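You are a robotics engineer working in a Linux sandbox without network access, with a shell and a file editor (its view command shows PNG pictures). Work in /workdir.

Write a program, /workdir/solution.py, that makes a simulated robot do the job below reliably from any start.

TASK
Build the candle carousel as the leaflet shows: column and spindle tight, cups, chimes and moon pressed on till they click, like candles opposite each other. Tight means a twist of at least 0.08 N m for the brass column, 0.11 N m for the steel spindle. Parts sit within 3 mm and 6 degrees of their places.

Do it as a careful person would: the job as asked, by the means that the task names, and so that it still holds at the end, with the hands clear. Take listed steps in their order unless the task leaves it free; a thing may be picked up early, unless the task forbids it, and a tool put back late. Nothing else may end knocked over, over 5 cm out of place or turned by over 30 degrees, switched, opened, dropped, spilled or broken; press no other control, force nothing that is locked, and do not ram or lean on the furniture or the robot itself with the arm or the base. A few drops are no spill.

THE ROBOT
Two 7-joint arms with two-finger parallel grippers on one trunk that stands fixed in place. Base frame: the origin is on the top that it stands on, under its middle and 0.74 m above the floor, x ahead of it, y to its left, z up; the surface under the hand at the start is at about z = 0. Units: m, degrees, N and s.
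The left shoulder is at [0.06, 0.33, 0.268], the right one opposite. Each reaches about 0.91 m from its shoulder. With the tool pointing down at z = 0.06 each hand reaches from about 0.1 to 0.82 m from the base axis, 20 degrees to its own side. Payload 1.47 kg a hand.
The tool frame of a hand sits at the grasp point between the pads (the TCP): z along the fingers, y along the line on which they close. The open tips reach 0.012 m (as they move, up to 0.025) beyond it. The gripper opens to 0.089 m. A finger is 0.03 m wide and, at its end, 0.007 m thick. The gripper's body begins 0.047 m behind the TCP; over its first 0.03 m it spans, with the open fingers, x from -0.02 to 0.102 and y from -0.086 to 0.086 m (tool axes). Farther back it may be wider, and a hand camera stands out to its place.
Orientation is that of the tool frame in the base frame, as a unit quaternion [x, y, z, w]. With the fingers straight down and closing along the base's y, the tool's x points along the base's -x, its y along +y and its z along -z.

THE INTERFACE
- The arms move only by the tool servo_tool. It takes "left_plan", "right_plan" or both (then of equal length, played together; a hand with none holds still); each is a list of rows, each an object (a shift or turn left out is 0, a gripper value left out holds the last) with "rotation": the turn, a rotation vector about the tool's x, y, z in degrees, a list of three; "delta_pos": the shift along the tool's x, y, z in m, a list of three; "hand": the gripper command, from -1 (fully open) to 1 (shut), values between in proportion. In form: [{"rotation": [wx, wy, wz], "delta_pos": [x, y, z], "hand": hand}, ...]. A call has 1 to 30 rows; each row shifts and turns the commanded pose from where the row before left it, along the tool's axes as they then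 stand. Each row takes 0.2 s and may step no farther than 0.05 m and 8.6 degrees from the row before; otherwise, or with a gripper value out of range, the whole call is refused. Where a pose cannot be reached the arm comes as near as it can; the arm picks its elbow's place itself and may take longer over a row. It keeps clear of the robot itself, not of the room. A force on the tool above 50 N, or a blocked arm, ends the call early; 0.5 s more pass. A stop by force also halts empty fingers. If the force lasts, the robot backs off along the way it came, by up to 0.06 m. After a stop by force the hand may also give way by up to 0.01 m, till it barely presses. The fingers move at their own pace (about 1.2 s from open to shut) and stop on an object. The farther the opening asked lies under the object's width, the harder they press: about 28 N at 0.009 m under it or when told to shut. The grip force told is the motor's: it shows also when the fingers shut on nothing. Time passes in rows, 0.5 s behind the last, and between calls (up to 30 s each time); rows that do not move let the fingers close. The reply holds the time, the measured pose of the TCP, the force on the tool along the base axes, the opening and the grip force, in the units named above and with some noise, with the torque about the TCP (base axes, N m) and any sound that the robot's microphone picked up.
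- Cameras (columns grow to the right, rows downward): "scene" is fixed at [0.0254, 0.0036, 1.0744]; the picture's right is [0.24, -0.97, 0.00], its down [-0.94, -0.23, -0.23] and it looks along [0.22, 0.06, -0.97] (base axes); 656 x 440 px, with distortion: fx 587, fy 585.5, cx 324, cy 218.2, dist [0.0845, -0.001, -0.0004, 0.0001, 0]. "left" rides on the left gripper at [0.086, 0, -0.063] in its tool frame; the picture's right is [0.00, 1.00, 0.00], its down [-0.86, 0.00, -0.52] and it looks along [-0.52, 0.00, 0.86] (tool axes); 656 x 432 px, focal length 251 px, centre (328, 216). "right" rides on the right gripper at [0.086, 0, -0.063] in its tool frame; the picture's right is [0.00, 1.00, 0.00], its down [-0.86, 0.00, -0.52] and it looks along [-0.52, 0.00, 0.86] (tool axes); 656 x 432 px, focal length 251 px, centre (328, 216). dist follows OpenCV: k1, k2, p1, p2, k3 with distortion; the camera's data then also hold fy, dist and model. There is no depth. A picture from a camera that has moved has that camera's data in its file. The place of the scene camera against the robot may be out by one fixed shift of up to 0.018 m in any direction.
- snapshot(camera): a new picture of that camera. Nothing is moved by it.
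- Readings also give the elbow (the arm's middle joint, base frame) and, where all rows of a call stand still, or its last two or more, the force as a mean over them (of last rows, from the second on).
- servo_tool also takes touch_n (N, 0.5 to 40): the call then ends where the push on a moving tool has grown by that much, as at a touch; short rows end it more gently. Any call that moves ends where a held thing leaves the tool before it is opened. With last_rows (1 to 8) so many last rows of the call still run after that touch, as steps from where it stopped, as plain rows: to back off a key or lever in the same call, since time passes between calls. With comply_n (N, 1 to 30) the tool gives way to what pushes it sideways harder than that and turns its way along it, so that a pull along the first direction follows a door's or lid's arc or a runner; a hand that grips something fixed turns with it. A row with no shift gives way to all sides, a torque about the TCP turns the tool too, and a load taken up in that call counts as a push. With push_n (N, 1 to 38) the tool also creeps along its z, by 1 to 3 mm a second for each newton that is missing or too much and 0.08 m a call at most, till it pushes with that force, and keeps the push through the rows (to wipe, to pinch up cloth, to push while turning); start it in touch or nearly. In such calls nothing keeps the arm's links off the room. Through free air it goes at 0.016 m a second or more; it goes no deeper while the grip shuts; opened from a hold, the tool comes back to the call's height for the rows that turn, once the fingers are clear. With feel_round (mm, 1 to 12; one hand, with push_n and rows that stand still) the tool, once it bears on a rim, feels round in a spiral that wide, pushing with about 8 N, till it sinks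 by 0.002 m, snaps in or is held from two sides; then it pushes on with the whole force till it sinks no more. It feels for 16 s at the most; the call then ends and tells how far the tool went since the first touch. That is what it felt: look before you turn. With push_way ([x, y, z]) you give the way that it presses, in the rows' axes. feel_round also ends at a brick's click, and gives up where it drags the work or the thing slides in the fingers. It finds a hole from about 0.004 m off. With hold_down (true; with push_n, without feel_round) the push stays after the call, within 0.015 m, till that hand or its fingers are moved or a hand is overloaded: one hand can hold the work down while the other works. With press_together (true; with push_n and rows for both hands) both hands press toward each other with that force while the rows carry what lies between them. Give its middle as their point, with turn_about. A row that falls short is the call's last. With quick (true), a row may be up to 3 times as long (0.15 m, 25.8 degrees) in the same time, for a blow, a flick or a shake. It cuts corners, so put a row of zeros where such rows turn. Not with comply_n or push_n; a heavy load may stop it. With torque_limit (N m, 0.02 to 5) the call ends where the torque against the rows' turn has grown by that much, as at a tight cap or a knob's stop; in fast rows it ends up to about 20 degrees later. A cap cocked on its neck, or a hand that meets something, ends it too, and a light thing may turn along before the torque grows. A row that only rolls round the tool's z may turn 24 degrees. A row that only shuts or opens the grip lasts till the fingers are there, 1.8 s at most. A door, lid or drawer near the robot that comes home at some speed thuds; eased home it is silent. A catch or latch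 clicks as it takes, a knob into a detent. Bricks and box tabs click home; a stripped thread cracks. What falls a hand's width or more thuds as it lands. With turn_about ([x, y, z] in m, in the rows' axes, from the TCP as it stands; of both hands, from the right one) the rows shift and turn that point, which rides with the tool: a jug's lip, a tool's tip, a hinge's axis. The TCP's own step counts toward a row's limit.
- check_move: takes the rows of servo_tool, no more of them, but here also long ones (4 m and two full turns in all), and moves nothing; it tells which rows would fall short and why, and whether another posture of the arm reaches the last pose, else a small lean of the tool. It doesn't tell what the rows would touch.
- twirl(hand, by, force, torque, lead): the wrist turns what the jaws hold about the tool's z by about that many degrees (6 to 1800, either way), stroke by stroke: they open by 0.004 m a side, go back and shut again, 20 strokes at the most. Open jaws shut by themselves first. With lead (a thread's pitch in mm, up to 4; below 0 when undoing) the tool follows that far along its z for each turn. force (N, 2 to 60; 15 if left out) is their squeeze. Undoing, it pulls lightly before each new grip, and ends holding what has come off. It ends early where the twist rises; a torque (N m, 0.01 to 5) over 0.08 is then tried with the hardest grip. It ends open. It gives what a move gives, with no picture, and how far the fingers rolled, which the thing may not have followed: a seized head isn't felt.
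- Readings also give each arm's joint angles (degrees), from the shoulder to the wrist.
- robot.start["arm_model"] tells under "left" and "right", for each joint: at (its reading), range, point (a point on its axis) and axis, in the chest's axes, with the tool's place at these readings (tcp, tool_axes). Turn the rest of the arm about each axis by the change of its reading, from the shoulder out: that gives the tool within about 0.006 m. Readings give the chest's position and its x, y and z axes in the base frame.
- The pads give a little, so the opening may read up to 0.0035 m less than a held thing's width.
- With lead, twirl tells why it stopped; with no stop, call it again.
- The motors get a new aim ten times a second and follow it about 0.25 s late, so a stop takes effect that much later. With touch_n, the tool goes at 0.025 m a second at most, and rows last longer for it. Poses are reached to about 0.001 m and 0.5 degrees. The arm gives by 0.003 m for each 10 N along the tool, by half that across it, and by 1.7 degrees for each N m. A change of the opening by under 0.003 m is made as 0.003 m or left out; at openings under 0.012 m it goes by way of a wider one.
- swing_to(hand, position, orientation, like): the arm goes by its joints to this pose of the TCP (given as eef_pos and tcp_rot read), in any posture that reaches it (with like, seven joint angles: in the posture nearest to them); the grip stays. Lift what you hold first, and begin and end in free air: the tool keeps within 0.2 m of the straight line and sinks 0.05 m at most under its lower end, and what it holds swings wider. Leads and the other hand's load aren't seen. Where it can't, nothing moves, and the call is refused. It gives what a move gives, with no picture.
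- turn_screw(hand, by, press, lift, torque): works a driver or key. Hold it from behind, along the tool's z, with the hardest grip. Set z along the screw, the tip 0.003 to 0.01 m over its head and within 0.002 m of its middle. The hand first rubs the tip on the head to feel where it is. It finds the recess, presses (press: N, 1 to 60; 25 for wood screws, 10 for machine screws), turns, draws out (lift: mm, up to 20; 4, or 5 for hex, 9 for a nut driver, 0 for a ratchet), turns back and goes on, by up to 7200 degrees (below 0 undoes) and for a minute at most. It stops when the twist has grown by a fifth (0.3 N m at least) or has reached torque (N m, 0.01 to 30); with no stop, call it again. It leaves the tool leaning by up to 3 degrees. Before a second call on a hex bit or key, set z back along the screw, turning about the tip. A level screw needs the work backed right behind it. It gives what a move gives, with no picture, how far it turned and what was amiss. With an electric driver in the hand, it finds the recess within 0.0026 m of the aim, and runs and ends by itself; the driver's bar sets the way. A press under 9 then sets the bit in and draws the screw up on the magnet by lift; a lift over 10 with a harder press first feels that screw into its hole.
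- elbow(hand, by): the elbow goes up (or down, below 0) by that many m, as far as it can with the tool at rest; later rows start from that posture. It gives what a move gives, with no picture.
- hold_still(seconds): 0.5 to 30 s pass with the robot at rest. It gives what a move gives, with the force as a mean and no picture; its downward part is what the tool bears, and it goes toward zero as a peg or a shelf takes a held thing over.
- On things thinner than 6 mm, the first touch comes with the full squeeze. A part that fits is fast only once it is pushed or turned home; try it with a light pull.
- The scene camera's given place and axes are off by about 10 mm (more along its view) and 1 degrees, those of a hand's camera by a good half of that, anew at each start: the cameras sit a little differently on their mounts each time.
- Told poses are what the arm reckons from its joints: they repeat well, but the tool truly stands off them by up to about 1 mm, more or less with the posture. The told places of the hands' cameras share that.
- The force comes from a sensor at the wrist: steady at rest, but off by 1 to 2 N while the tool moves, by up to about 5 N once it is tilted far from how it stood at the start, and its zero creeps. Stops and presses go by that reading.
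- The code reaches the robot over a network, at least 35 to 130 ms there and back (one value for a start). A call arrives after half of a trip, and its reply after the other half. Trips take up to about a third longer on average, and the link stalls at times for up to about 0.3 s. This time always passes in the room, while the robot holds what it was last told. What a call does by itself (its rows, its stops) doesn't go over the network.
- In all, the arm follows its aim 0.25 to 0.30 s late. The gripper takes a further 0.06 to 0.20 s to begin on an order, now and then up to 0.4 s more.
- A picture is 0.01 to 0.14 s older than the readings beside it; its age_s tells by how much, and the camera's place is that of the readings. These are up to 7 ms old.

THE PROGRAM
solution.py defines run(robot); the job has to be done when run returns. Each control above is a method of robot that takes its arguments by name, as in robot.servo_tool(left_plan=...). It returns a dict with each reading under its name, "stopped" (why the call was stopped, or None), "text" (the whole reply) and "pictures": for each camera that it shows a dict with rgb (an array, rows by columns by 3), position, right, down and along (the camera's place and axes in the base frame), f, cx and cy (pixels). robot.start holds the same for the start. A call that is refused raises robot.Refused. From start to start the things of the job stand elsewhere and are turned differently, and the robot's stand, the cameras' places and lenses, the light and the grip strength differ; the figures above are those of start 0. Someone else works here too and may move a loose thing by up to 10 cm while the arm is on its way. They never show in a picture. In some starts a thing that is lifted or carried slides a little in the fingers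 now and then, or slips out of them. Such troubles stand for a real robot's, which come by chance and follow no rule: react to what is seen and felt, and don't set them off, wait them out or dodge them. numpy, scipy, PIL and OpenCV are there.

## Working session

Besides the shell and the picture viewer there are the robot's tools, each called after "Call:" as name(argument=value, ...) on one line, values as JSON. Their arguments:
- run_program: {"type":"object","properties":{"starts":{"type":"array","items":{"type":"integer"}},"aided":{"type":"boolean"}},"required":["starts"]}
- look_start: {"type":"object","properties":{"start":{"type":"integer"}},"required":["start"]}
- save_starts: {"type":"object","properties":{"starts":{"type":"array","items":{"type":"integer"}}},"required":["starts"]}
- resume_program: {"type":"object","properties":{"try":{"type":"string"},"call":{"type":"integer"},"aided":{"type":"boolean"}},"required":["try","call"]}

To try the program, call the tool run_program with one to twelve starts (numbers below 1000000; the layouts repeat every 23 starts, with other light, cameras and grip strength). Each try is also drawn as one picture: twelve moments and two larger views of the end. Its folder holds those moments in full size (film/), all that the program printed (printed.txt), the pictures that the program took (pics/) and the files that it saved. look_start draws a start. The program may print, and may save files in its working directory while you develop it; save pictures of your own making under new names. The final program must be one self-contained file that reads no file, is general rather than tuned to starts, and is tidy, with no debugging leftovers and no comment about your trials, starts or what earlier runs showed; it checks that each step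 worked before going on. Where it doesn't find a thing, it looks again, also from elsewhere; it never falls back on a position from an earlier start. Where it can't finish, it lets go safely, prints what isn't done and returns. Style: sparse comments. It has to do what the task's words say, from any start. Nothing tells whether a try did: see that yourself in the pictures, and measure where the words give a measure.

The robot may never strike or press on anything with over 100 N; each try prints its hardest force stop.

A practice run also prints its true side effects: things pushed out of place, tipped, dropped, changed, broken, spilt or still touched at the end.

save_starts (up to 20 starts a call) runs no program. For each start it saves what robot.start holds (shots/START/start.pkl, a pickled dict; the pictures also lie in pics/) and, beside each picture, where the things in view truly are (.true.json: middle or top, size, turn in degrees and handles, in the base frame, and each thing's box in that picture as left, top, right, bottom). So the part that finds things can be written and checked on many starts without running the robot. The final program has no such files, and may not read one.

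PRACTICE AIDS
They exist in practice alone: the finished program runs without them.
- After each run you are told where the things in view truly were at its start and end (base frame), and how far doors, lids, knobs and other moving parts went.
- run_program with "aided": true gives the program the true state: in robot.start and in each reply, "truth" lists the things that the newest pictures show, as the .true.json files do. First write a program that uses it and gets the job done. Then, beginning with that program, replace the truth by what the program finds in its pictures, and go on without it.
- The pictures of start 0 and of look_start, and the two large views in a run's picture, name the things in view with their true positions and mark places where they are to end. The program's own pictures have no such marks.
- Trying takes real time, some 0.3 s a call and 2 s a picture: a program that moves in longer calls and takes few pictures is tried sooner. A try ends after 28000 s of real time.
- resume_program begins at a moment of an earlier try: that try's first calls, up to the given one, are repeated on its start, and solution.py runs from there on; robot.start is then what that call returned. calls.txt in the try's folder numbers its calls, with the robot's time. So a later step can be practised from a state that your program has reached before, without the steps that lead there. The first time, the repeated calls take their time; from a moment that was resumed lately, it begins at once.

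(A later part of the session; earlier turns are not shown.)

```bash
cd /workdir; cat dev/src/l_cell.py
```

```text
# ---------------------------------------------------------------- the job

# Where each hand looks to survey its side of the table: x, the distance to its side, and the heading toward the middle.
SURVEY = [(0.32, 0.04, 20), (0.3, 0.04, 110), (0.33, 0.24, 80), (0.3, 0.27, 0), (0.45, 0.27, 0), (0.4, 0.25, -60),
          (0.24, 0.2, 170), (0.11, 0.16, 160), (0.15, 0.44, 170)]
FIRM = 0.165  # N m, safely over the twist that either thread needs
PECKS = np.vstack([circle(0.55 * MM, 0, n=5)[[0, 2, 4, 1, 3]], circle(MM, 0, n=7)[[1, 4, 0, 3, 6, 2, 5]]])


class Cell(Scene):
    def __init__(self, robot):
        super().__init__()
        self.robot, self.clicked, self.failures, self.rng = robot, False, 0, np.random.default_rng(0)
        self.last_seen, self.flaws = None, []
        self.hands = {name: Hand(self, name, robot.start["arm_model"][name]) for name in HANDS}
        for hand in self.hands.values():
            hand.read(robot.start)

    def call(self, name, **arguments):
        reply = getattr(self.robot, name)(**arguments)
        self.clicked |= any(sound in str(reply.get("heard")) for sound in ("snap", "click"))
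        if "left_eef_pos" in reply:
            for hand in self.hands.values():
                hand.read(reply)
        for hand in self.hands.values():
            if hand.held and (hand.opening < hand.grasp.width / 2 or "left the tool" in str(reply["stopped"])):
                part, hand.held, hand.aim = hand.held, None, hand.T
                self.parts.remove(part)
                self.last_seen = part.middle() * (1, 1, 0)
                raise Trouble(f"the {part.kind} slipped out of the fingers")
        return reply

    def luck(self):
        """After failures, choices are varied."""
        return self.rng.random() * min(self.failures, 3) * 0.4

    def nearest(self, point):
        return sorted(self.hands.values(), key=lambda hand: norm(hand.arm.shoulder - point))

    # ------------------------------------------------------------ looking

    def look(self, hand, points, distance, heading=None, leans=(0, 20), unlike=(), subjects=()):
        if heading is None:
            heading = yaw_of(hand.T @ inv(DOWN)) + 100 * self.luck()
        options = viewpoints(hand, np.atleast_2d(points), distance, heading, leans, unlike, subjects)
        for number, (T, way) in enumerate(itertools.islice(options, 7)):
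            if hand.travel(way, 12 if number < 5 else 60):
                if apart(T, hand.T)[0] > 0.003:
                    hand.line(T)
                return hand.snap()
        return None

    def look_round(self, points, distance, count, subjects=(), leans=(0, 20, 40)):
        """Views of the points from several sides."""
        middle, views = np.atleast_2d(points).mean(0), []
        for hand in self.nearest(middle):
            if hand.held or len(views) == count:
                continue
            hand.other.park(middle)
            while len(views) < count:
                view = self.look(hand, points, distance, None, leans, [v.eye() for v in views], subjects)
                if not view:
                    break
                views.append(view)
        return views

    def scan(self, hand, looks, distance, turned=0):
        hand.other.park()
        hand.jaws(WIDE)
        for x, aside, heading in looks:
            if aside * hand.side < self.wall.T[1, 3]:
                if view := self.look(hand, (x, aside * hand.side, 0.02), distance, turned - heading * hand.side, (0,)):
                    yield view

    def survey(self):
        left, right = self.hands.values()
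        views = [hand.snap() for hand in (left, right)]
        for hand, view in zip((left, right), views):
            hand.calibrate(view)
        self.locate_wall(views)
        for turned in (0, 40, -40):
            views = list(self.scan(right, SURVEY, 0.27, turned))
            for view in self.scan(left, SURVEY, 0.27, turned):
                views.append(view)
                self.locate_wall(views[-4:])
            if self.locate_fixtures(views):
                self.locate_wall(views)
                return self.search(views)
        raise Trouble("the base and the boards weren't found")

    def inspect(self, part):
        """Measures a loose part anew from close by, or forgets it if it isn't there; gives it and the views."""
        views = self.look_round(part.skin(24), 0.12 + part.shape.radius, 2, [part])
        self.parts.remove(part)
        self.last_seen = part.middle()
        searches = [self.searching(views, material) for material in KINDS[part.kind][0].split()]
        best = max((self.judge(search, part.kind, part.shape, part.T) for search in searches), key=merit_of)
        for number, search in enumerate(searches * 3):
            if views and (best.merit < 0.55 or number == 0 and (best.merit < 0.7 or tilt_of(best.T) > 8)):
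                best = self.match(search, [part.kind], part.middle(), best)
        if best.merit < 0.45 or self.taken(best.skin()):
            return None, views
        self.parts.append(best)
        return best, views

    def search(self, views=(), kind=None):
        """Looks for missing parts in the views and round the last place; for the kind also all over, ever closer."""
        def more_views():
            yield views
            if self.last_seen is not None:
                yield self.look_round(self.last_seen * (1, 1, 0) + 0.03 * EZ, 0.26, 4)
            first = self.last_seen if self.last_seen is not None else -EY
            for distance, looks in ((0.24, [(x, y, 50 + heading) for x, y, heading in SURVEY]),
                                    (0.19, [(x, y, heading) for y in (0.08, 0.24, 0.4) for x in (0.1, 0.27, 0.44)
                                            for heading in (0, 120)])):
                for hand in self.nearest(first):
                    if kind and not self.loose(kind):
                        yield list(self.scan(hand, looks, distance, 100 * self.luck()))

        batches = more_views()
        while self.missing() and (batch := next(batches, None)) is not None:
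            known = list(self.parts)
            if batch:
                self.identify(batch)
            for part in [part for part in self.parts if part not in known and part.merit < 0.68]:
                self.inspect(part)
        self.last_seen = None

    def check_carousel(self, views):
        """Measures the carousel anew, and looks for it if it isn't where it was."""
        base, before = self.base, self.base.T
        base.T = upright(before[:3, 3] * (1, 1, 0), yaw_of(before))
        cups = [Body(cup.shape, base.T @ cup.seat, base) for cup in self.fitted("cup")]
        fit([(view, body) for view in views for body in (base, *cups)], {base: doubt((2, 2, 0.02), (0.03, 0.03, 1))},
            self.solids(*self.fitted("cup")), (4, 3, 2, 1.5))
        merit, weight = rating(views, base, self.solids())
        if merit < 0.45 and weight > 0.2:
            base.T = before
            return False
        self.settle()
        return True

    def find_carousel(self):
        """Looks for the carousel round its last place, of which the hands keep well clear meanwhile."""
        before, ratings = self.base.T, {}
        self.clutter = [Body(Solid([rod(190, 0, self.top() / MM, n=12)], 30), before)]
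        try:
            views = self.look_round(self.base.middle(), 0.33 + self.top() / 2, 3, self.parts)
        finally:
            self.clutter = []
        if self.check_carousel(views):
            return
        found = self.locate_base(views).T
        for yaw in sorted(range(0, 360, 90), key=lambda yaw: apart(found @ turn(EZ, yaw), before)[1]):
            self.base.T = found @ turn(EZ, yaw)
            self.settle()
            ratings[yaw] = sum(rating(views, part, self.solids(), 2)[0] for part in self.carousel()) - 0.05 * len(ratings)
        self.base.T = found @ turn(EZ, max(ratings, key=ratings.get))
        if not self.check_carousel(views):
            self.base.T = before
            self.settle()
            raise Trouble("the carousel wasn't found")

    def host_doubt(self, host):
        if host.kind == "hub":
            return doubt((0.8, 0.8, 0.6), (2.5, 2.5, 6), shift(*HUB_PIVOT))
        return host.doubt((0.9, 0.9, 0.6), 0.2, 2 if host.kind == "bar" else 0.4)

    def face(self, part, views):
        """Finds how the hub or the bar is turned, which may be far from how it was; vanes tell the hub's sockets apart."""
        riders = [rider for rider in self.parts if rider.host is part]
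        others, widest = self.solids(part, *riders), 12 if part.kind == "bar" and riders else 36

        def carried(yaw):
            return [Part(rider.kind, part.T @ turn(EZ, yaw) @ rider.seat) for rider in riders]

        def outline(yaw):
            turned = Body(part.shape, part.T @ turn(EZ, yaw))
            return np.mean([view.likeness(turned, others + carried(yaw)) for view in views]) - abs(yaw) / 1400

        def evidence(yaw):
            vanes = carried(yaw)
            fit([(view, vane) for view in views for vane in vanes], {vane: doubt(0.5, 1.5) for vane in vanes},
                [*others, part], (4, 2.5, 1.5), 140)
            merits, weights = np.transpose([rating(views, vane, [*others, part, *vanes]) for vane in vanes])
            return (merits - 0.42) @ np.minimum(1, weights) - 0.3 * bool(yaw) / (1 + self.failures)

        part.T = part.T @ turn(EZ, max(range(-widest, widest + 1, 4), key=outline))
        self.see_host(part, views)
        if part.kind == "hub" and riders:
            part.T = part.T @ turn(EZ, max(range(0, 360, 72), key=evidence))
            self.keep_turn(part)
        for rider in riders:
            rider.T = part.T @ rider.seat

    def bar_askew(self, views):
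        """How far the bar is seen to be turned from midway between the cups."""
        bar, = self.fitted("bar")
        self.face(bar, views)
        return abs((yaw_of(bar.seat) + 45) % 90 - 45)

    def follow_slide(self, hand, views):
        """Takes over where the held part is seen, if views from two sides show that it has slid between the pads."""
        part, pads = hand.held, frame(hand.grasp.T[:3, :3], hand.grasp.centre)
        others = self.solids(part)

        def refined(T):
            seen, errors = Part(part.kind, T), view_doubts(views[1:], 1.2)
            fit([(view, seen) for view in views], {seen: hand.grasp.doubt(1.5, 2.5), **errors}, others)
            seen.merit = min(rating([view], seen, others)[0] for view in views) / 2 + rating(views, seen, others)[0] / 2
            seen.merit -= np.dot(apart(part.T @ pads, seen.T @ pads), (5, 0.004))
            for error in errors:
                error.T = np.eye(4)
            return seen

        if sum(rating([view], part, others)[1] > 0.45 for view in views) < 2 or (still := refined(part.T)).merit > 0.65:
            return
        slides = itertools.product(np.arange(-9, 10, 3) * MM, np.arange(-6, 13, 3) * MM, range(-30, 31, 6))
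        tries = [part.T @ pads @ shift(x, 0, z) @ turn(EY, a) @ inv(pads) for x, z, a in slides]
        tries.sort(key=lambda T: -rating(views, Body(part.shape, T), others, 2.5)[0])
        best = max(map(refined, tries[:6]), key=merit_of)
        if best.merit > max(0.42, still.merit + 0.08):
            part.T, hand.grip = best.T, inv(hand.tool) @ best.T

    def measure(self, hand, views, host, earlier):
        """Measures how the part sits in the hand, and where its host is, in the frame of the first view."""
        part = hand.held
        doubts = {part: hand.grasp.doubt(1.5, 3 if part.shape.turned else 1.3), host: self.host_doubt(host),
                  **view_doubts(views[1:], 1.5), **view_doubts(earlier, 0.3)}
        fit([(view, part) for view in views] + [(view, host) for view in (*views, *earlier)], doubts, self.solids())
        hand.grip = inv(hand.tool) @ part.T
        self.keep_turn(host)
        return rating(views, part, self.solids())[0]

    def see_host(self, host, views):
        fit([(view, host) for view in views], {host: self.host_doubt(host), **view_doubts(views[1:], 1.2)}, self.solids())
        self.keep_turn(host)

    # ------------------------------------------------------------ fetching

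    def choose(self, kind):
        """A loose part of the kind, freshly seen."""
        for _ in range(4):
            if not self.loose(kind):
                self.search((), kind)
            if not self.loose(kind):
                break
            handiest = min(self.loose(kind), key=lambda p: abs(p.T[1, 3]) - (15 < tilt_of(p.T) < 45) + self.luck())
            part, views = self.inspect(handiest)
            if part:
                return part, views
            self.search(views)
        self.misses.clear()
        self.failures += 2
        raise Trouble(f"no {kind} was found")

    def approach(self, hand, part, grasp, run_in):
        """Goes the last stretch to the grasp, feeling its way, and closes."""
        goal = part.T @ grasp.T
        hand.line(goal @ shift(0, 0, -min(run_in, 0.025)), step=0.015)
        hand.backing = run_in
        if hand.line(goal, step=0.005, touch_n=6):
            if apart(goal, hand.tool)[0] > 0.003:
                raise Trouble(f"the fingers met something on their way to the {part.kind}")
            hand.move(-0.0006 * goal[:3, 2])
        hand.close_on(part, grasp)

    def pick(self, hand, part, views, grasp, way, run_in):
        hand.withdraw()
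        hand.jaws(grasp.wide)
        hand.follow(way)
        hand.line(part.T @ grasp.T @ shift(0, 0, -run_in))
        view, before = hand.snap(), part.middle()
        fit([(v, part) for v in (view, *views)], {part: part.doubt(1.5, 2, 3), **view_doubts(views, 0.6)},
            self.solids(), (4, 3, 2, 1.5))
        merit, weight = rating([view], part, self.solids())
        if norm(part.middle() - before) > 0.004 or merit < 0.35 and weight > 0.3:
            raise Trouble(f"the {part.kind} isn't where it was")
        pivot = None if part.shape is shape_of(part.kind) else apply(part.T, (0, 0, 0.012 - part.T[2, 3]))
        load = Body(part.shape, grasp.grip)
        self.approach(hand, part, grasp, run_in)
        if Space(hand).sweep([moved(hand.T, 0.004 * EZ), moved(hand.T, 0.15 * EZ)], hand.opening, load) > 0:
            hand.backing = 0.0
        hand.lift(0.003 if hand.backing and pivot is None else 0.017, pivot)
        hand.withdraw()

    def hand_over(self, giver):
        taker, part = giver.other, giver.held
        taker.park()
        plan = cheapest(meetings(giver, part, giver.grasp, giver.grip, fitting_costs(taker, part)), 3)
        if not plan:
            raise Trouble(f"the {part.kind} can't be handed over")
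        _, hold, tool, way = plan
        giver.follow(way)
        giver.line(tool)
        views = [giver.snap()]
        goal = part.T @ hold.T
        taker.jaws(hold.wide)
        taker.follow(Space(taker).way([goal @ shift(0, 0, -0.05), goal], hold.wide, margin=0.001))
        seen = Part(part.kind, part.T)
< truncated 16 characters >in in (0.05, 0.022):
            taker.line(seen.T @ hold.T @ shift(0, 0, -run_in))
            taker.backing = 0.05 - run_in
            views.append(taker.snap())
            if len(views) == 2:
                self.follow_slide(giver, views)
                seen.T = part.T
            fit([(view, seen) for view in views], {seen: seen.doubt(1.5, 2, 2), **view_doubts(views[:1], 1.2)},
                self.solids(part), (5, 4, 3, 2, 1.5))
        if rating(views, seen, self.solids(part))[0] < 0.35:
            raise Trouble(f"the {part.kind} isn't in the hand as it was")
        self.approach(taker, seen, hold, 0.022)
        giver.let_go()
        giver.backing, taker.backing = 0.05, 0.0
        self.parts[self.parts.index(part)] = seen
        giver.withdraw()
        return taker

    def fetch(self, kind):
        """Brings a part of the kind into a hand that can fit it, and gives that hand."""
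        part, views = self.choose(kind)

        def direct(hand):
            fitting = fitting_costs(hand, part)
            for cost, hold, *rest in picks(hand, part, holds_of(kind), lambda hold: fitting(hold) < np.inf):
                yield cost + fitting(hold), hold, *rest

        def indirect(hand):
            def usable(grasp):
                return grasp.fits(part.shape) and any(takeovers(kind, grasp, grasp.grip, fitting))

            fitting = fitting_costs(hand.other, part)
            for cost, grasp, *rest in itertools.islice(picks(hand, part, pinches_of(part), usable), 6):
                if meeting := next(meetings(hand, part, grasp, grasp.grip, fitting), None):
                    yield cost + meeting[0], grasp, *rest

        def anyhow(hand):
            return picks(hand, part, pinches_of(part, range(-42, 43, 14)), lambda grasp: grasp.fits(part.shape),
                         lambda grasp: 3 * (righting(part, grasp, grasp.grip) is None))

        def dragging(hand):
            return drags(hand, part)

        hands = [hand for hand in self.nearest(part.middle()) if norm(hand.arm.shoulder - part.middle()) < 0.85]
        for (options, tries), hand in itertools.product(((direct, 6), (indirect, 3), (anyhow, 6), (dragging, 3)), hands):
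            hand.other.park(part.middle())
            if plan := cheapest(options(hand), tries):
                if options is dragging:
                    self.drag(hand, part, plan[1])
                    raise Trouble(f"the {kind} had to be drawn into the open")
                self.pick(hand, part, views, *plan[1:])
                if options is anyhow:
                    raise Trouble(f"the {kind} has to be laid down anew")
                return hand if options is direct else self.hand_over(hand)
        raise Trouble(f"the {kind} lies where it can't be grasped")

    def drag(self, hand, part, way):
        start, over, tool, end = way.poses[1:5]
        by = end[:3, 3] - tool[:3, 3]
        hand.withdraw()
        hand.jaws(0)
        hand.follow(way)
        hand.line(start, step=0.02)
        hand.line(over, step=0.01, rest=2)
        hand.backing = apart(start, over)[0]
        room = lowest(hand.gripper().shape, tool) - self.floor(part.middle())
        if hand.line(moved(tool, -room * EZ), step=0.0015, touch_n=4):
            stroke = [hand.aim] * 4 + steps(hand.aim, moved(hand.aim, by), 0.003, 8)
            hand.servo(stroke, push_n=3, push_way=(-tool[2, :3]).tolist())
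            part.T, hand.aim = moved(part.T, by), hand.T
        hand.move(0.008 * EZ)
        hand.withdraw()

    def set_down(self, hand):
        """Lays what the hand holds on an open spot: upright if it can, and else turned round."""
        space, load, part = Space(hand), hand.load(), hand.held
        attitude = righting(part, hand.grasp, hand.grip)
        if attitude is None:
            attitude = turn(EZ, self.rng.uniform(-120, 120)) @ frame(hand.T[:3, :3])
            attitude = between(aligning(attitude[:3, 2], -EZ) @ attitude, attitude, 30 / max(30, angle(attitude[:3, 2], -EZ)))
        spots = np.array([(x, y * hand.side, 0) for x in np.arange(0.2, 0.47, 0.02) for y in np.arange(0.04, 0.4, 0.02)])
        spots[:, 2] = self.floor(spots)
        best = spots[np.argsort(-self.openness(spots, part))[:12]]
        for spot, yaw in itertools.product(best, (0, 90, -90, 180)):
            T = turn(EZ, yaw) @ attitude
            bottom = min(lowest(load.shape, T @ load.T), lowest(hand.gripper().shape, T))
            T = moved(T, spot + (0.006 - bottom) * EZ - apply(T, load.middle()) * (1, 1, 0))
            if (way := space.way([T], hand.grasp.wide, load)) and hand.travel(way):
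                if hand.line(T, step=0.005, rest=2, touch_n=5) and hand.T[2, 3] > T[2, 3] + 0.02:
                    continue
                hand.move(-0.03 * EZ, step=0.002, touch_n=3)
                hand.let_go()
                hand.backing = 0.03
                return hand.withdraw()
        raise Trouble(f"there is no place to lay the {part.kind} down")

    # ------------------------------------------------------------ fitting

    def hover(self, hand, host, seat):
        """The tool's pose in which the part hangs just over its seat."""
        return moved(host.T @ seat @ inv(hand.grip), (JOINTS[hand.held.kind].clear + 6) * MM * EZ)

    def bring(self, hand):
        """Carries the part over a seat, and gives the host, the seat and a view of them from higher up."""
        part = hand.held
        for _ in range(4):
            hand.other.park()
            plan = cheapest(seatings(hand, part, hand.grasp, hand.grip), 5)
            if not plan:
                raise Trouble(f"the {part.kind} can't be fitted in this grip")
            _, host, seat, way = plan
            hand.follow(way)
            view = hand.snap()
            view.screens.append(Body(part.shape, part.T))
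            if not self.check_carousel([view]):
                self.find_carousel()
                continue
            if part.kind != "vane":
                self.see_host(host, [view])
            if alike(way.poses[1], hover := self.hover(hand, host, seat)):
                hand.line(moved(hover, 0.01 * EZ), step=0.025)
                if hand.line(hover, step=0.003, touch_n=5):
                    hand.move(0.006 * EZ)
                return host, seat, view
            self.settle()
        raise Trouble("the carousel doesn't stand still")

    def insert(self, hand, host, seat, offsets):
        """Lowers the part at each of the offsets until it is home, or on its thread; tells whether it is."""
        joint, goal = JOINTS[hand.held.kind], host.T @ seat @ inv(hand.grip)
        up, left = (host.T @ seat)[:3, 2], joint.clear * MM
        for offset in offsets:
            T = moved(goal, offset)
            hand.line(moved(T, (left + 0.003) * up), step=0.005, rest=2)
            hand.zero, self.clicked = hand.force, False
            if not hand.line(moved(T, -0.004 * up), step=0.0015, touch_n=4):
                break
            left = (hand.tool[:3, 3] - goal[:3, 3]) @ up
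            if not joint.torque and (joint.click or MM < left < joint.mouth * MM):
                hand.shove(T, 10)
                left = (hand.tool[:3, 3] - goal[:3, 3]) @ up
            if left < joint.mouth * MM and joint.click:
                hand.shove(T, 40)
                if self.clicked or hand.tug():
                    return True
                raise Trouble(f"the {hand.held.kind} didn't click")
            if self.clicked or left < (joint.mouth if joint.torque else 1.8) * MM:
                return True
            hand.move(0.003 * up, step=0.003)
        hand.line(self.hover(hand, host, seat), step=0.005)
        return False

    def bites(self, hand, axis):
        """Gives the part its first turn without letting go, and tries with a light pull whether its thread holds."""
        def spin(degrees, lead=0.0):
            turns = np.linspace(0, degrees, int(abs(degrees) / 8.4) + 2)[1:]
            hand.servo([shift(*axis, -lead * a / 360) @ turn(EZ, -a) @ shift(*-axis) @ hand.aim for a in turns])

        hand.other.park()
        stroke = hand.free_roll(1)
        spin(stroke, 0.0008)
        if hand.tug():
            return True
        hand.move(0.012 * EZ, step=0.005)
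        spin(-stroke)
        return False

    def screw(self, hand, part, axis):
        """Turns the part home stroke by stroke, until the wrist feels well over the twist that is asked for."""
        grasp, needed, idle, greatest = hand.grasp, JOINTS[part.kind].torque, [], []
        self.flaws.append(f"the {part.kind} may not be tight")
        hand.line(moved(pointing(yaw_of(hand.T @ inv(DOWN))), (*axis, hand.tool[2, 3])), step=0.004)
        for _ in range(24):
            hand.roll(hand.free_roll(-1), rest=2)
            idle.append(hand.moment[2])
            hand.jaws(0)
            if abs(hand.opening - grasp.width) > 0.003:
                hand.jaws(grasp.wide)
                break
            hand.roll(hand.free_roll(1) - 20, 0.0008, rest=2, torque_limit=0.09)
            twists = [hand.moment[2] - np.median(idle[-7:])]
            while len(twists) < 14 and max(twists) < FIRM and (len(twists) < 3 or max(twists[-3:]) > 0.045):
                hand.roll(3, rest=2)
                twists.append(hand.moment[2] - np.median(idle[-7:]))
            hand.jaws(grasp.wide)
            idle.append(hand.moment[2])
            if np.median(twists[-3:]) > 0.06:
                greatest.append(max(twists))
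                if max(greatest) > FIRM or len(greatest) == 3:
                    break
        if max(greatest, default=0) > needed + 0.025:
            self.flaws.pop()

    def sits(self, part, views):
        """Whether the views show a part in its seat."""
        seen, host = Part(part.kind, part.T), Part(part.host.kind, part.host.T)
        others = self.solids(part, part.host)
        fit([(view, body) for view in views for body in (seen, host)],
            {seen: seen.doubt(2.5, 3, 4), host: self.host_doubt(host), **view_doubts(views[1:], 1.2)}, others, (5, 3, 2, 1.5))
        miss = inv(part.seat) @ inv(host.T) @ seen.T
        merit = rating(views, seen, [*others, host])[0]
        if merit < 0.4 or norm(miss[:3, 3]) > 0.0025 or tilt_of(miss) > 6 or part.kind == "bar" and abs(yaw_of(miss)) > 4:
            return False
        part.T = part.host.T @ inv(host.T) @ seen.T
        self.keep_turn(part)
        self.settle()
        return True

    def align(self, hand):
        """Tries the part on a seat, watched by the other hand, until it is in; gives the host and the seat."""
        part, watcher, joint, eyes = hand.held, hand.other, JOINTS[hand.held.kind], []
        host, seat, high = self.bring(hand)
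        grip = hand.grip
        for offsets in PECKS.reshape(-1, 2, 3):
            planned = self.hover(hand, host, seat)
            mouth = apply(host.T @ seat, lathe((0.006, joint.clear * MM), (0.006, joint.clear * MM + 0.012), n=6))
            unlike = [apply(hand.T, hand.camera[:3, 3]), *eyes[-1:]]
            watched = self.look(watcher, mouth, 0.17, -90 * watcher.side, (40, 25, 55, 70), unlike, [part, host])
            hand.grip = grip = hand.grip if watched else grip
            views = [hand.snap()] + [watched] * bool(watched)
            eyes += [view.eye() for view in views[1:]]
            self.follow_slide(hand, views)
            if watched and host.kind == "hub":
                self.face(host, [watched])
            if self.measure(hand, views, host, [high]) < 0.3:
                raise Trouble(f"the {part.kind} isn't in the hand as it was")
            if not alike(planned, self.hover(hand, host, seat)):
                self.settle()
                host, seat, high = self.bring(hand)
            elif self.insert(hand, host, seat, [(0, 0, 0), *offsets]):
                if not joint.torque or self.bites(hand, (host.T @ seat)[:2, 3]):
                    return host, seat
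        raise Trouble(f"the {part.kind} didn't go in")

    def place(self, hand):
        part, watcher, screwed = hand.held, hand.other, JOINTS[hand.held.kind].torque
        host, seat = self.align(hand)
        axis = (host.T @ seat)[:2, 3]
        hand.let_go()
        self.attach(part, host, seat)
        if screwed:
            self.screw(hand, part, axis)
        hand.move(0.02 * EZ, step=0.008)
        watched = watcher.snap()
        watcher.park()
        hand.withdraw()
        if not self.sits(part, [hand.snap(), watched]):
            self.recheck(part)

    def recheck(self, part):
        """Takes a closer look at a part that should be in its seat; if it isn't, it counts as loose again."""
        views = self.look_round(part.skin(24), 0.19, 3, [part], (30, 10, 45))
        self.check_carousel(views)
        for hub in self.fitted("hub"):
            self.face(hub, views)
        if not self.sits(part, views):
            self.detach(part)
            raise Trouble(f"the {part.kind} isn't in its seat")

    def review(self):
        """Looks the whole carousel over."""
        views = self.look_round(self.base.middle() + 0.08 * EZ, 0.32, 3, self.carousel(), (20, 40, 0))
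        if not self.check_carousel(views):
            self.find_carousel()
        if self.bar_askew(views) > 5.5:
            self.flaws.append("the bar isn't midway between the cups")
        self.face(*self.fitted("hub"), views)
        for part in [part for part in self.parts if part.host]:
            merit, weight = rating(views, part, self.solids(), 2)
            if merit < 0.35 and weight > 0.4:
                self.recheck(part)

    def recover(self):
        for hand in self.hands.values():
            if not hand.held:
                hand.park()
        for hand in self.hands.values():
            if hand.held:
                hand.withdraw()
                self.set_down(hand)
                hand.park()

    def advance(self):
        """Does the next step; tells whether there was none left."""
        if self.failures:
            self.recover()
        if not self.base:
            self.survey()
        elif self.failures:
            self.search()
        for kind in self.unfitted()[:1]:
            self.place(self.fetch(kind))
            return False
        self.review()
        return True

    def build(self):
        for _ in range(90):
            try:
                if self.advance():
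                    return
                self.failures = 0
            except (Trouble, self.robot.Refused) as trouble:
                print(f"Trouble: {trouble}.")
                self.failures += 1
                if self.failures > 12:
                    return


def run(robot):
    cell = Cell(robot)
    cell.build()
    try:
        cell.recover()
    except (Trouble, robot.Refused) as trouble:
        cell.flaws.append(f"the hands aren't clear, as {trouble}")
    undone = [f"a {kind} isn't fitted" for kind in cell.unfitted()] + cell.flaws
    print(f"Not done: {'; '.join(undone)}." if undone else "The carousel is built.")
```

```bash
cd /workdir; sed -n 150,260p runs/043_start84/log.txt | cut -c1-220
```

```text
#96 t188   . servo l [313.2  20.9 113.7] F [-0.5 -0.6 -1.3] Mz 0.00 o 18.0 q [ 31  -4  19 143   3  39  43]
#97 t189   . servo l [314.2  19.5 110.8] F [-0.8  3.3 12.6] Mz -0.01 o 18.0 q [ 31  -4  19 143   2  39  44]
#97 t189 < insert False left [ 4.7 -4.7 23.4] 
#98 t190   . servo r [400.5 -86.3 175.5] F [-0.4 -0.3  0.2] Mz -0.07 o 88.8 q [ 14  13  -2 120  46  84  40]
#99 t192   . swing r [431.5 -16.5 362.2] F [-0.2  0.  -0.2] Mz -0.04 o 88.8 q [ 45 -25 -14 140  76  35  37] off 1
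#100 t194   . swing r [ 255.2 -127.8  220.1] F [-0.2  0.2  0.2] Mz -0.04 o 88.8 q [ 96 -83 -35 171 119 -41  33] off 0
#101 t196   . swing r [270.6 -79.2 174.1] F [-0.2  0.2  0.5] Mz -0.02 o 88.8 q [ 90 -37 -39 154 150 -20   4] off 3
#102 t196   . snap right
#103 t196   . snap left
#103 t196 > follow_slide left
#103 t196 < follow_slide 2 views slid [3.7 5.8 8.6 | 6.0 -4.3 0.2] cpu 2.6
#103 t196 > measure left base
#103 t196 < measure 0.73 slid [4.2 6.3 7.9 | 6.0 -5.1 0.1] host [308.4 24.0 -0.5] y25.5 t0.1 0.89 
#103 t196 > insert left base
#104 t201   . servo l [315.   18.1 109.3] F [-1.2  3.7 24.3] Mz -0.02 o 18.9 q [ 32  -7  20 149   2  29  45]
#105 t202   . servo l [314.6  18.6 108.9] F [-2.3  3.3  3.8] Mz 0.00 o 18.9 q [ 31  -7  20 149   2  29  46] !! stopped in row 4 (left hand): TOUCH; 
#106 t203   . servo l [314.3  19.1 109.3] F [-0.7  2.8 -2.4] Mz -0.01 o 18.9 q [ 31  -7  20 149   2  29  46]
#107 t205   . servo l [309.   23.5 114.2] F [ 0.7  0.1 -0.5] Mz 0.01 o 18.3 q [ 32  -9  20 150   4  31  44]
#108 t206   . servo l [308.3  24.9 109.6] F [ 1.4  2.2 -1.1] Mz 0.01 o 18.0 q [ 32  -8  20 150   4  30  44] !! stopped in row 5 (left hand): TOUCH; 
#109 t207   . servo l [308.8  24.2 112.3] F [-0.3  1.9 -1. ] Mz 0.00 o 18.0 q [ 32  -8  20 149   4  31  43]
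#110 t208   . servo l [309.5  24.3 112.4] F [-0.7  1.2  0.2] Mz 0.01 o 18.0 q [ 32  -8  19 149   4  31  43]
#111 t210   . servo l [309.8  24.9 109.7] F [0.1 0.4 1. ] Mz 0.01 o 18.0 q [ 32  -8  19 150   4  30  43] !! stopped in row 5 (left hand): TOUCH; 
#112 t211   . servo l [309.8  25.  111.8] F [ 0.5  0.1 -0.6] Mz -0.01 o 18.0 q [ 32  -9  19 150   5  30  43]
#113 t212   . servo l [312.   22.  109.4] F [-0.9  4.3 18. ] Mz -0.01 o 18.3 q [ 32  -8  20 150   3  29  44]
#113 t212 < insert False left [ 4.2 -3.5 27.3] 
#114 t214   . swing r [ 254.9 -127.8  220.9] F [-0.1 -0.1  0.3] Mz -0.03 o 88.8 q [ 96 -83 -35 171 119 -41  33] off 0
#115 t217   . swing r [431.5 -15.9 361.2] F [-0.3 -0.3  0. ] Mz -0.04 o 88.8 q [ 45 -25 -14 140  76  35  37] off 2
#116 t219   . swing r [401.  -86.3 174.7] F [-0.5  0.2  0.3] Mz -0.04 o 88.8 q [ 14  13  -3 120  47  84  40] off 0
#117 t220   . servo r [401.1 -85.3 141.3] F [-0.2 -0.3 -0.1] Mz -0.05 o 88.8 q [ 14  17  -2 121  48  81  37]
#118 t220   . snap right
#119 t220   . snap left
#119 t220 > follow_slide left
#119 t220 < follow_slide 2 views slid [4.3 10.0 11.6 | 4.9 -5.4 0.1] cpu 2.6
#119 t220 > measure left base
#119 t220 < measure 0.55 slid [4.7 8.3 11.6 | 4.0 -5.9 0.1] host [308.7 23.3 -0.3] y25.6 t0.0 0.86 
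#119 t220 > insert left base
#120 t224   . servo l [318.1  19.  108.1] F [-1.4  4.8 26.3] Mz -0.05 o 19.2 q [ 32  -6  19 148   6  29  41]
#121 t226   . servo l [317.5  22.9 102.8] F [-1.9  5.3 -0.3] Mz -0.04 o 19.2 q [ 31  -5  19 148   5  30  41] !! stopped in row 5 (left hand): TOUCH; 
#122 t227   . servo l [318.3  22.9 105.2] F [-0.3  5.7 -1.6] Mz -0.06 o 18.9 q [ 31  -6  19 148   5  31  42]
#123 t228   . servo l [317.8  23.1 105.7] F [ 1.2  5.1 -2. ] Mz -0.05 o 18.9 q [ 31  -6  19 148   5  30  42]
#124 t229   . servo l [317.9  24.  105.6] F [ 0.1  2.2 -0.4] Mz -0.02 o 18.3 q [ 31  -6  19 148   4  31  42] !! stopped in row 2 (left hand): TOUCH; 
#125 t230   . servo l [317.   25.5 106.8] F [ 0.3  3.  -2. ] Mz -0.02 o 18.0 q [ 31  -6  19 148   4  32  42]
#126 t231   . servo l [318.3  25.3 106.7] F [-0.9  3.  -1.4] Mz -0.03 o 18.0 q [ 31  -6  19 148   4  32  42]
#127 t233   . servo l [318.4  25.6 104.9] F [-1.6  2.9  0.1] Mz -0.04 o 18.0 q [ 31  -6  19 148   4  31  42] !! stopped in row 4 (left hand): TOUCH; 
#128 t234   . servo l [318.3  25.8 105. ] F [-0.3  4.  -2.5] Mz -0.05 o 18.0 q [ 31  -6  19 148   4  31  42]
#129 t235   . servo l [322.3  24.3 103.1] F [ 1.8  6.9 13.4] Mz -0.10 o 18.3 q [ 31  -5  19 148   3  30  42]
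#129 t235 < insert False left [ 9.9 -0.5 24.2] 
#130 t236   . servo r [400.2 -86.7 174.9] F [-0.2  0.2 -0.1] Mz -0.01 o 88.8 q [ 14  13  -3 120  47  84  40]
#131 t238   . swing r [431.7 -18.1 362.1] F [-0.4  0.1  0.2] Mz -0.07 o 88.8 q [ 45 -26 -14 140  76  35  37] off 2
#132 t240   . swing r [ 254.4 -128.5  220.3] F [-0.4 -0.2  0.4] Mz -0.05 o 88.8 q [ 96 -84 -35 171 119 -41  33] off 0
#133 t242   . swing r [276.5 -65.9 175. ] F [-0.3  0.4  0.6] Mz -0.06 o 88.8 q [ 62 -41 -10 172 114  10  51] off 2
#134 t243   . servo r [276.6 -65.2 126.7] F [-0.5 -0.3  0.1] Mz -0.06 o 88.8 q [ 51 -28  -6 172 130  24  31]
#135 t243   . snap right
#136 t243   . snap left
#136 t243 > follow_slide left
#136 t243 < follow_slide 2 views slid [4.7 8.3 11.6 | 4.0 -5.9 0.1] cpu 2.5
#136 t243 > measure left base
#136 t243 < measure 0.51 slid [3.7 13.4 14.9 | 9.5 -5.4 0.4] host [308.5 23.0 -0.6] y25.7 t0.0 0.86 
#136 t243 > insert left base
#137 t248   . servo l [322.9  21.5 101.6] F [ 1.9  6.9 21.6] Mz -0.09 o 19.2 q [ 30  -6  21 151  -6  24  52]
#138 t249   . servo l [323.1  23.2 101. ] F [-0.8  5.   0.7] Mz -0.06 o 18.3 q [ 30  -6  21 150  -7  25  52] !! stopped in row 4 (left hand): TOUCH; 
#139 t250   . servo l [320.8  24.  102.3] F [-3.6  6.1 -0.1] Mz -0.08 o 18.0 q [ 30  -6  22 150  -7  25  52]
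#140 t251   . servo l [320.5  24.1 102.4] F [-3.2  5.1 -0.9] Mz -0.07 o 18.0 q [ 30  -7  22 151  -6  25  52]
#141 t253   . servo l [319.4  24.4 102.4] F [-2.3  1.2  0.5] Mz -0.02 o 18.0 q [ 30  -7  22 151  -7  26  52] !! stopped in row 3 (left hand): TOUCH; 
#142 t254   . servo l [318.6  25.1 102.6] F [-2.4  0.2 -4. ] Mz 0.00 o 17.7 q [ 30  -7  22 151  -6  26  52]
#143 t255   . servo l [319.3  24.3 103. ] F [-5.2  3.  -2.3] Mz -0.04 o 17.7 q [ 30  -7  22 150  -6  27  52]
#144 t256   . servo l [319.6  24.4 102.9] F [-4.2  2.3  0. ] Mz -0.04 o 17.7 q [ 30  -7  22 150  -6  26  52] !! stopped in row 4 (left hand): TOUCH; 
#145 t257   . servo l [319.7  24.1 103. ] F [-4.6  2.9 -2.9] Mz -0.04 o 17.7 q [ 30  -6  22 150  -6  27  52]
#146 t258   . servo l [324.1  23.1 100.4] F [-0.9  6.2 14. ] Mz -0.10 o 18.0 q [ 29  -6  22 150  -8  26  53]
#146 t258 < insert False left [12.3 -1.3 24.4] 
#147 t260   . servo r [276.3 -65.2 174.8] F [-1.1 -0.1  0.2] Mz -0.13 o 88.8 q [ 60 -41  -9 172 113  11  52]
#148 t262   . swing r [ 255.3 -128.   220.5] F [0.  0.1 0.1] Mz -0.01 o 88.8 q [ 96 -84 -35 171 119 -40  32] off 1
#149 t264   . swing r [433.1 -17.9 362.4] F [-0.5 -0.1  0.2] Mz -0.08 o 88.8 q [ 45 -25 -15 140  77  35  36] off 2
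#150 t266   . swing r [400.6 -87.1 174.3] F [-0.1 -0.2  0.4] Mz -0.03 o 88.8 q [ 14  13  -2 120  47  84  40] off 1
#151 t267   . servo r [400.8 -86.7 141.3] F [-0.2  0.   0.6] Mz -0.03 o 88.8 q [ 14  16  -2 121  48  81  36]
#152 t267   . snap right
#153 t267   . snap left
#153 t267 > follow_slide left
#153 t267 < follow_slide 2 views slid [3.7 13.4 14.9 | 9.5 -5.4 0.4] cpu 2.8
#153 t267 > measure left base
#153 t267 < measure 0.43 slid [3.6 14.5 16.2 | 10.1 -5.4 0.4] host [308.8 22.7 -0.7] y25.7 t0.1 0.88 
#153 t267 > insert left base
#154 t271   . servo l [326.1  22.8  99.7] F [ 0.8  7.5 18.3] Mz -0.08 o 18.3 q [ 29  -5  22 150 -10  24  54]
#155 t272   . servo l [326.1  23.3  99.8] F [-1.7  2.2  2.1] Mz -0.03 o 18.0 q [ 29  -6  22 150 -10  25  54] !! stopped in row 3 (left hand): TOUCH; 
#156 t273   . servo l [323.6  23.7 101.2] F [-4.6  2.8 -0.4] Mz -0.05 o 18.0 q [ 29  -6  22 150 -10  25  54]
#157 t275   . servo l [315.4  26.9 103. ] F [ 2.2  3.2 -1.9] Mz -0.01 o 18.0 q [ 31  -8  21 152  -3  24  50]
#158 t276   . servo l [315.8  26.7 101.8] F [0.2 2.6 1. ] Mz -0.03 o 18.0 q [ 31  -8  21 152  -3  24  49] !! stopped in row 4 (left hand): TOUCH; 
#159 t277   . servo l [315.3  27.  103.8] F [ 1.8  4.  -1.6] Mz -0.03 o 18.0 q [ 31  -8  21 152  -2  24  49]
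#160 t279   . servo l [315.2  26.  103.6] F [ 1.5  6.  -2. ] Mz -0.04 o 18.0 q [ 31  -8  21 152  -3  25  50]
#161 t280   . servo l [315.6  26.  103.5] F [ 0.6  1.1 -0.9] Mz -0.02 o 18.0 q [ 31  -8  21 152  -3  26  50] !! stopped in row 3 (left hand): TOUCH; 
#162 t281   . servo l [315.5  26.6 106.4] F [ 1.9  1.7 -1.2] Mz -0.01 o 18.0 q [ 31  -8  21 151  -3  26  50]
#163 t282   . servo l [319.   25.6 101.2] F [ 1.   4.1 15. ] Mz -0.02 o 18.0 q [ 30  -7  21 151  -4  25  51]
#163 t282 < insert False left [ 6.6  1.2 25.9] 
#163 t282 < place TROUBLE the column didn't go in
#163 t282 PRINT Trouble: the column didn't go in.
#163 t282 > recover
#164 t283   . servo r [400.7 -87.  174.8] F [-0.3 -0.5  0.2] Mz -0.09 o 88.8 q [ 14  13  -2 120  47  84  40]
#165 t286   . swing r [ 299.5 -320.4  300.1] F [-0.2  0.  -0.1] Mz 0.00 o 88.8 q [ -6 -49   5 144   4  85 148] off 1
#166 t288   . servo l [315.2  26.2 192.6] F [ 0.4 -0.8  0. ] Mz 0.01 o 17.7 q [ 33 -20  18 145   3  43  44]
#166 t288 > set_down left
#167 t289   . swing l [464.4 102.2 186.5] F [ 0.3 -0.5 -0.6] Mz 0.01 o 17.7 q [ 24  -6   6 134   2  40  23] off 6
#168 t294   . servo l [464.8 101.7  85. ] F [0.5 0.3 0.9] Mz 0.00 o 17.7 q [ 29   7   0 139   2  23  23] !! stopped in row 23 (left hand): TOUCH; 
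#169 t296   . servo l [464.6 101.8  85. ] F [0.8 0.  1.1] Mz 0.00 o 17.7 q [ 29   7   0 140   2  22  23] !! stopped in row 3 (left hand): TOUCH; 
#170 t297   . servo l [464.6 101.8  85. ] F [ 0.3 -0.1  1. ] Mz 0.00 o 26.1 q [ 29   7   0 140   2  22  23]
#171 t298   . servo l [458.9 105.3 114.4] F [0.3 0.1 1.1] Mz -0.01 o 26.1 q [ 29   1   0 140   1  27  24]
#172 t299   . servo l [458.3 105.6 187.1] F [0.6 0.  1.2] Mz -0.02 o 26.1 q [ 29  -7   0 135   1  40  24]
#173 t303   . swing l [299.8 320.5 300.3] F [ 0.4 -0.4  1. ] Mz 0.00 o 26.1 q [ -6 -49   5 144   4  85 148] off 1
#173 t303 > search
#174 t305   . swing l [436.8 208.5 214.1] F [ 0.4 -0.1  0.9] Mz 0.00 o 26.1 q [-51 -30  62 132  28  67 154] off 1
#175 t305   . snap left
#176 t310   . swing l [364.8 119.2 175.4] F [ 0.8 -0.3  1.4] Mz 0.09 o 26.1 q [ 48  -5   8 136 -39  70 -49] off 8 like [ 56  -5   0 136 -40  70 -48]
```

```bash
cd /workdir; sed -n 945,1000p runs/043_start84/log.txt | cut -c1-220
```

```text
#669 t1107   . snap left
#669 t1107 > check_carousel
#669 t1107 < check_carousel True [308.6 23.4 -0.0] y25.8 t0.0 0.93/0.92 
#670 t1109   . servo l [326.2  82.2  78.9] F [-0.1  0.4  0.7] Mz 0.01 o 19.2 q [ 28  -5  15 150   2  34 157]
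#671 t1111   . servo l [326.1  82.   69.8] F [0.5 0.3 0.3] Mz 0.02 o 19.2 q [ 28  -3  16 150   2  32 158]
#672 t1113   . swing r [364.6 -24.4 174. ] F [-0.1  0.6  0.9] Mz 0.01 o 20.4 q [ 33  -6  -4 139  52  52  64] off 3
#673 t1113   . snap right
#674 t1113   . snap left
#674 t1113 > follow_slide left
#674 t1113 < follow_slide 2 views slid [-0.7 0.0 -4.8 | 0.0 1.1 -0.1] cpu 2.9
#674 t1113 > measure left base
#674 t1113 < measure 0.74 slid [-0.6 0.1 -4.6 | 0.1 1.1 -0.1] host [308.1 23.0 -0.7] y25.8 t0.1 0.83 
#674 t1113 > insert left base
#675 t1118   . servo l [325.1  82.1  69.3] F [0.2 0.1 0.5] Mz 0.02 o 19.2 q [ 28  -2  16 150   0  34 160]
#676 t1121   . servo l [325.5  81.6  58.7] F [ 0.2 -0.1  1.5] Mz 0.02 o 19.2 q [ 28  -1  16 150  -1  32 160] !! stopped in row 10 (left hand): TOUCH; 
#677 t1122   . servo l [325.6  81.3  58.6] F [-0.   0.3  3.8] Mz 0.02 o 19.2 q [ 28   0  16 150  -1  32 160]
#678 t1123   . servo l [325.7  81.4  58.5] F [-1.9 -0.2  6.6] Mz 0.01 o 19.2 q [ 28   0  16 150  -1  31 160]
#679 t1125   . servo l [325.6  81.5  58.4] F [-1.2 -0.1  8.2] Mz 0.01 o 19.2 q [ 28  -1  16 150  -1  31 160]
#680 t1126   . servo l [325.6  81.5  58.4] F [-2.   0.7 10.8] Mz 0.01 o 19.2 q [ 28  -1  16 150  -1  31 160]
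#681 t1128   . servo l [325.6  81.4  58.6] F [0.4 0.1 1.9] Mz 0.01 o 19.2 q [ 28  -1  16 150  -1  31 160]
#682 t1129   . servo l [325.6  81.4  58.5] F [-1.2  1.8  6.4] Mz 0.01 o 19.2 q [ 28  -1  16 150  -1  31 160]
#683 t1130   . servo l [325.6  81.4  58.4] F [-2.2  2.7  9.3] Mz 0.01 o 19.2 q [ 28   0  16 150  -1  31 160]
#684 t1131   . servo l [325.7  81.5  58.3] F [-4.7  2.8 14.1] Mz 0.00 o 19.2 q [ 27   0  16 150  -1  31 160]
#685 t1133   . servo l [325.7  81.5  58.2] F [-4.9  3.4 18.1] Mz 0.00 o 18.9 q [ 27  -1  16 150  -1  31 160]
#686 t1134   . servo l [325.6  81.7  57.9] F [-4.   3.3 19.2] Mz 0.00 o 18.9 q [ 28  -1  16 150  -1  31 160]
#687 t1135   . servo l [325.4  81.1  56.2] F [-2.2  2.3 19.5] Mz 0.02 o 18.9 q [ 28   0  16 150  -1  30 160]
#688 t1137   . servo l [325.7  81.3  55.4] F [-2.1  0.8 20.6] Mz 0.01 o 18.9 q [ 27   0  16 151  -1  30 160]
#689 t1138   . servo l [325.8  81.1  53.8] F [-1.9  0.8 21.2] Mz 0.01 o 18.9 q [ 27   0  16 151  -1  29 160]
#690 t1139   . servo l [325.7  81.1  53.3] F [-1.5  1.1 23.3] Mz 0.02 o 18.9 q [ 27   0  16 151  -1  29 160]
#691 t1140   . servo l [325.6  81.   52.4] F [-3.4  0.6 26.8] Mz 0.01 o 18.9 q [ 27   0  16 151  -1  29 160]
#692 t1142   . servo l [325.5  81.   52.9] F [ 0.2 -0.1  2.8] Mz 0.03 o 18.9 q [ 27   0  16 151  -1  29 160]
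#693 t1144   . servo l [325.5  81.   52.9] F [0.1 0.  2.2] Mz 0.02 o 18.9 q [ 27   0  16 151  -1  29 160]
#694 t1145   . servo l [325.7  81.3  54.2] F [-0.7 -0.1  0.8] Mz 0.01 o 18.9 q [ 27   0  16 151  -1  29 160]
#695 t1146   . servo l [325.6  81.   54.9] F [-0.7  0.1  0.2] Mz 0.01 o 18.9 q [ 27   0  16 151  -1  29 160]
#696 t1147   . servo l [325.6  80.9  55.9] F [0.1 0.1 0.7] Mz 0.01 o 18.9 q [ 28   0  16 151  -1  30 160]
#697 t1149   . servo l [325.5  81.2  57.8] F [ 0.4 -0.   0.8] Mz 0.01 o 18.9 q [ 28  -1  16 151  -1  30 160]
#697 t1149 < insert TROUBLE the cup didn't click
#697 t1149 < place TROUBLE the cup didn't click
#697 t1149 PRINT Trouble: the cup didn't click.
#697 t1149 > recover
#698 t1151   . swing r [ 299.9 -319.7  299.8] F [0.1 0.1 0.5] Mz -0.01 o 20.4 q [ -5 -49   5 144   4  85 148] off 1
#699 t1153   . servo l [325.5  81.4 229.4] F [1.1 0.2 0.5] Mz 0.01 o 18.9 q [ 28 -21  15 137   5  63 155]
#699 t1153 > set_down left
#700 t1156   . swing l [357.9 243.7 169.6] F [ 0.7 -0.3  0.6] Mz 0.01 o 18.9 q [ 16 -27   0 153  -1  55 133] off 1
#701 t1162   . servo l [357.9 244.6  67.9] F [0.1 0.3 0.8] Mz 0.02 o 18.9 q [ 15 -12   1 160  -2  32 133]
#702 t1164   . servo l [358.1 244.4  55.9] F [0.  0.2 1.9] Mz 0.02 o 18.9 q [ 15 -10   2 161  -2  29 134] !! stopped in row 8 (left hand): TOUCH; 
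#703 t1166   . servo l [358.1 244.3  55.9] F [-0.   0.1  1.9] Mz 0.02 o 27.3 q [ 15 -10   2 161  -2  29 134]
#704 t1167   . servo l [357.6 243.2  86. ] F [ 0.5 -0.1  1. ] Mz 0.02 o 27.3 q [ 15 -16   2 160  -1  36 133]
#705 t1168   . servo l [357.1 243.5 168.8] F [0.4 0.2 1.3] Mz 0.00 o 27.3 q [ 15 -28   2 153   0  55 132]
#706 t1169   . swing l [299.7 320.1 300.3] F [ 0.3 -0.5  1.2] Mz 0.01 o 27.3 q [ -5 -49   5 144   4  85 148] off 1
#706 t1169 > search
#707 t1176   . swing l [262.7 291.4 214.2] F [0.4 0.2 1.2] Mz 0.02 o 27.3 q [  26  -60  -12  162  -11   77 -156] off 1
#708 t1176   . snap left
#709 t1180   . swing l [251.2 178.4 175.8] F [ 0.9 -0.4  1. ] Mz 0.11 o 27.3 q [ 45 -14  13 142 -19  85 -28] off 2
#710 t1180   . snap left
#711 t1182   . swing l [307.9 273.4 205.4] F [-0.3 -0.1  0.6] Mz 0.00 o 27.3 q [ 21 -24  -7 142  -3  82  -1] off 1
```

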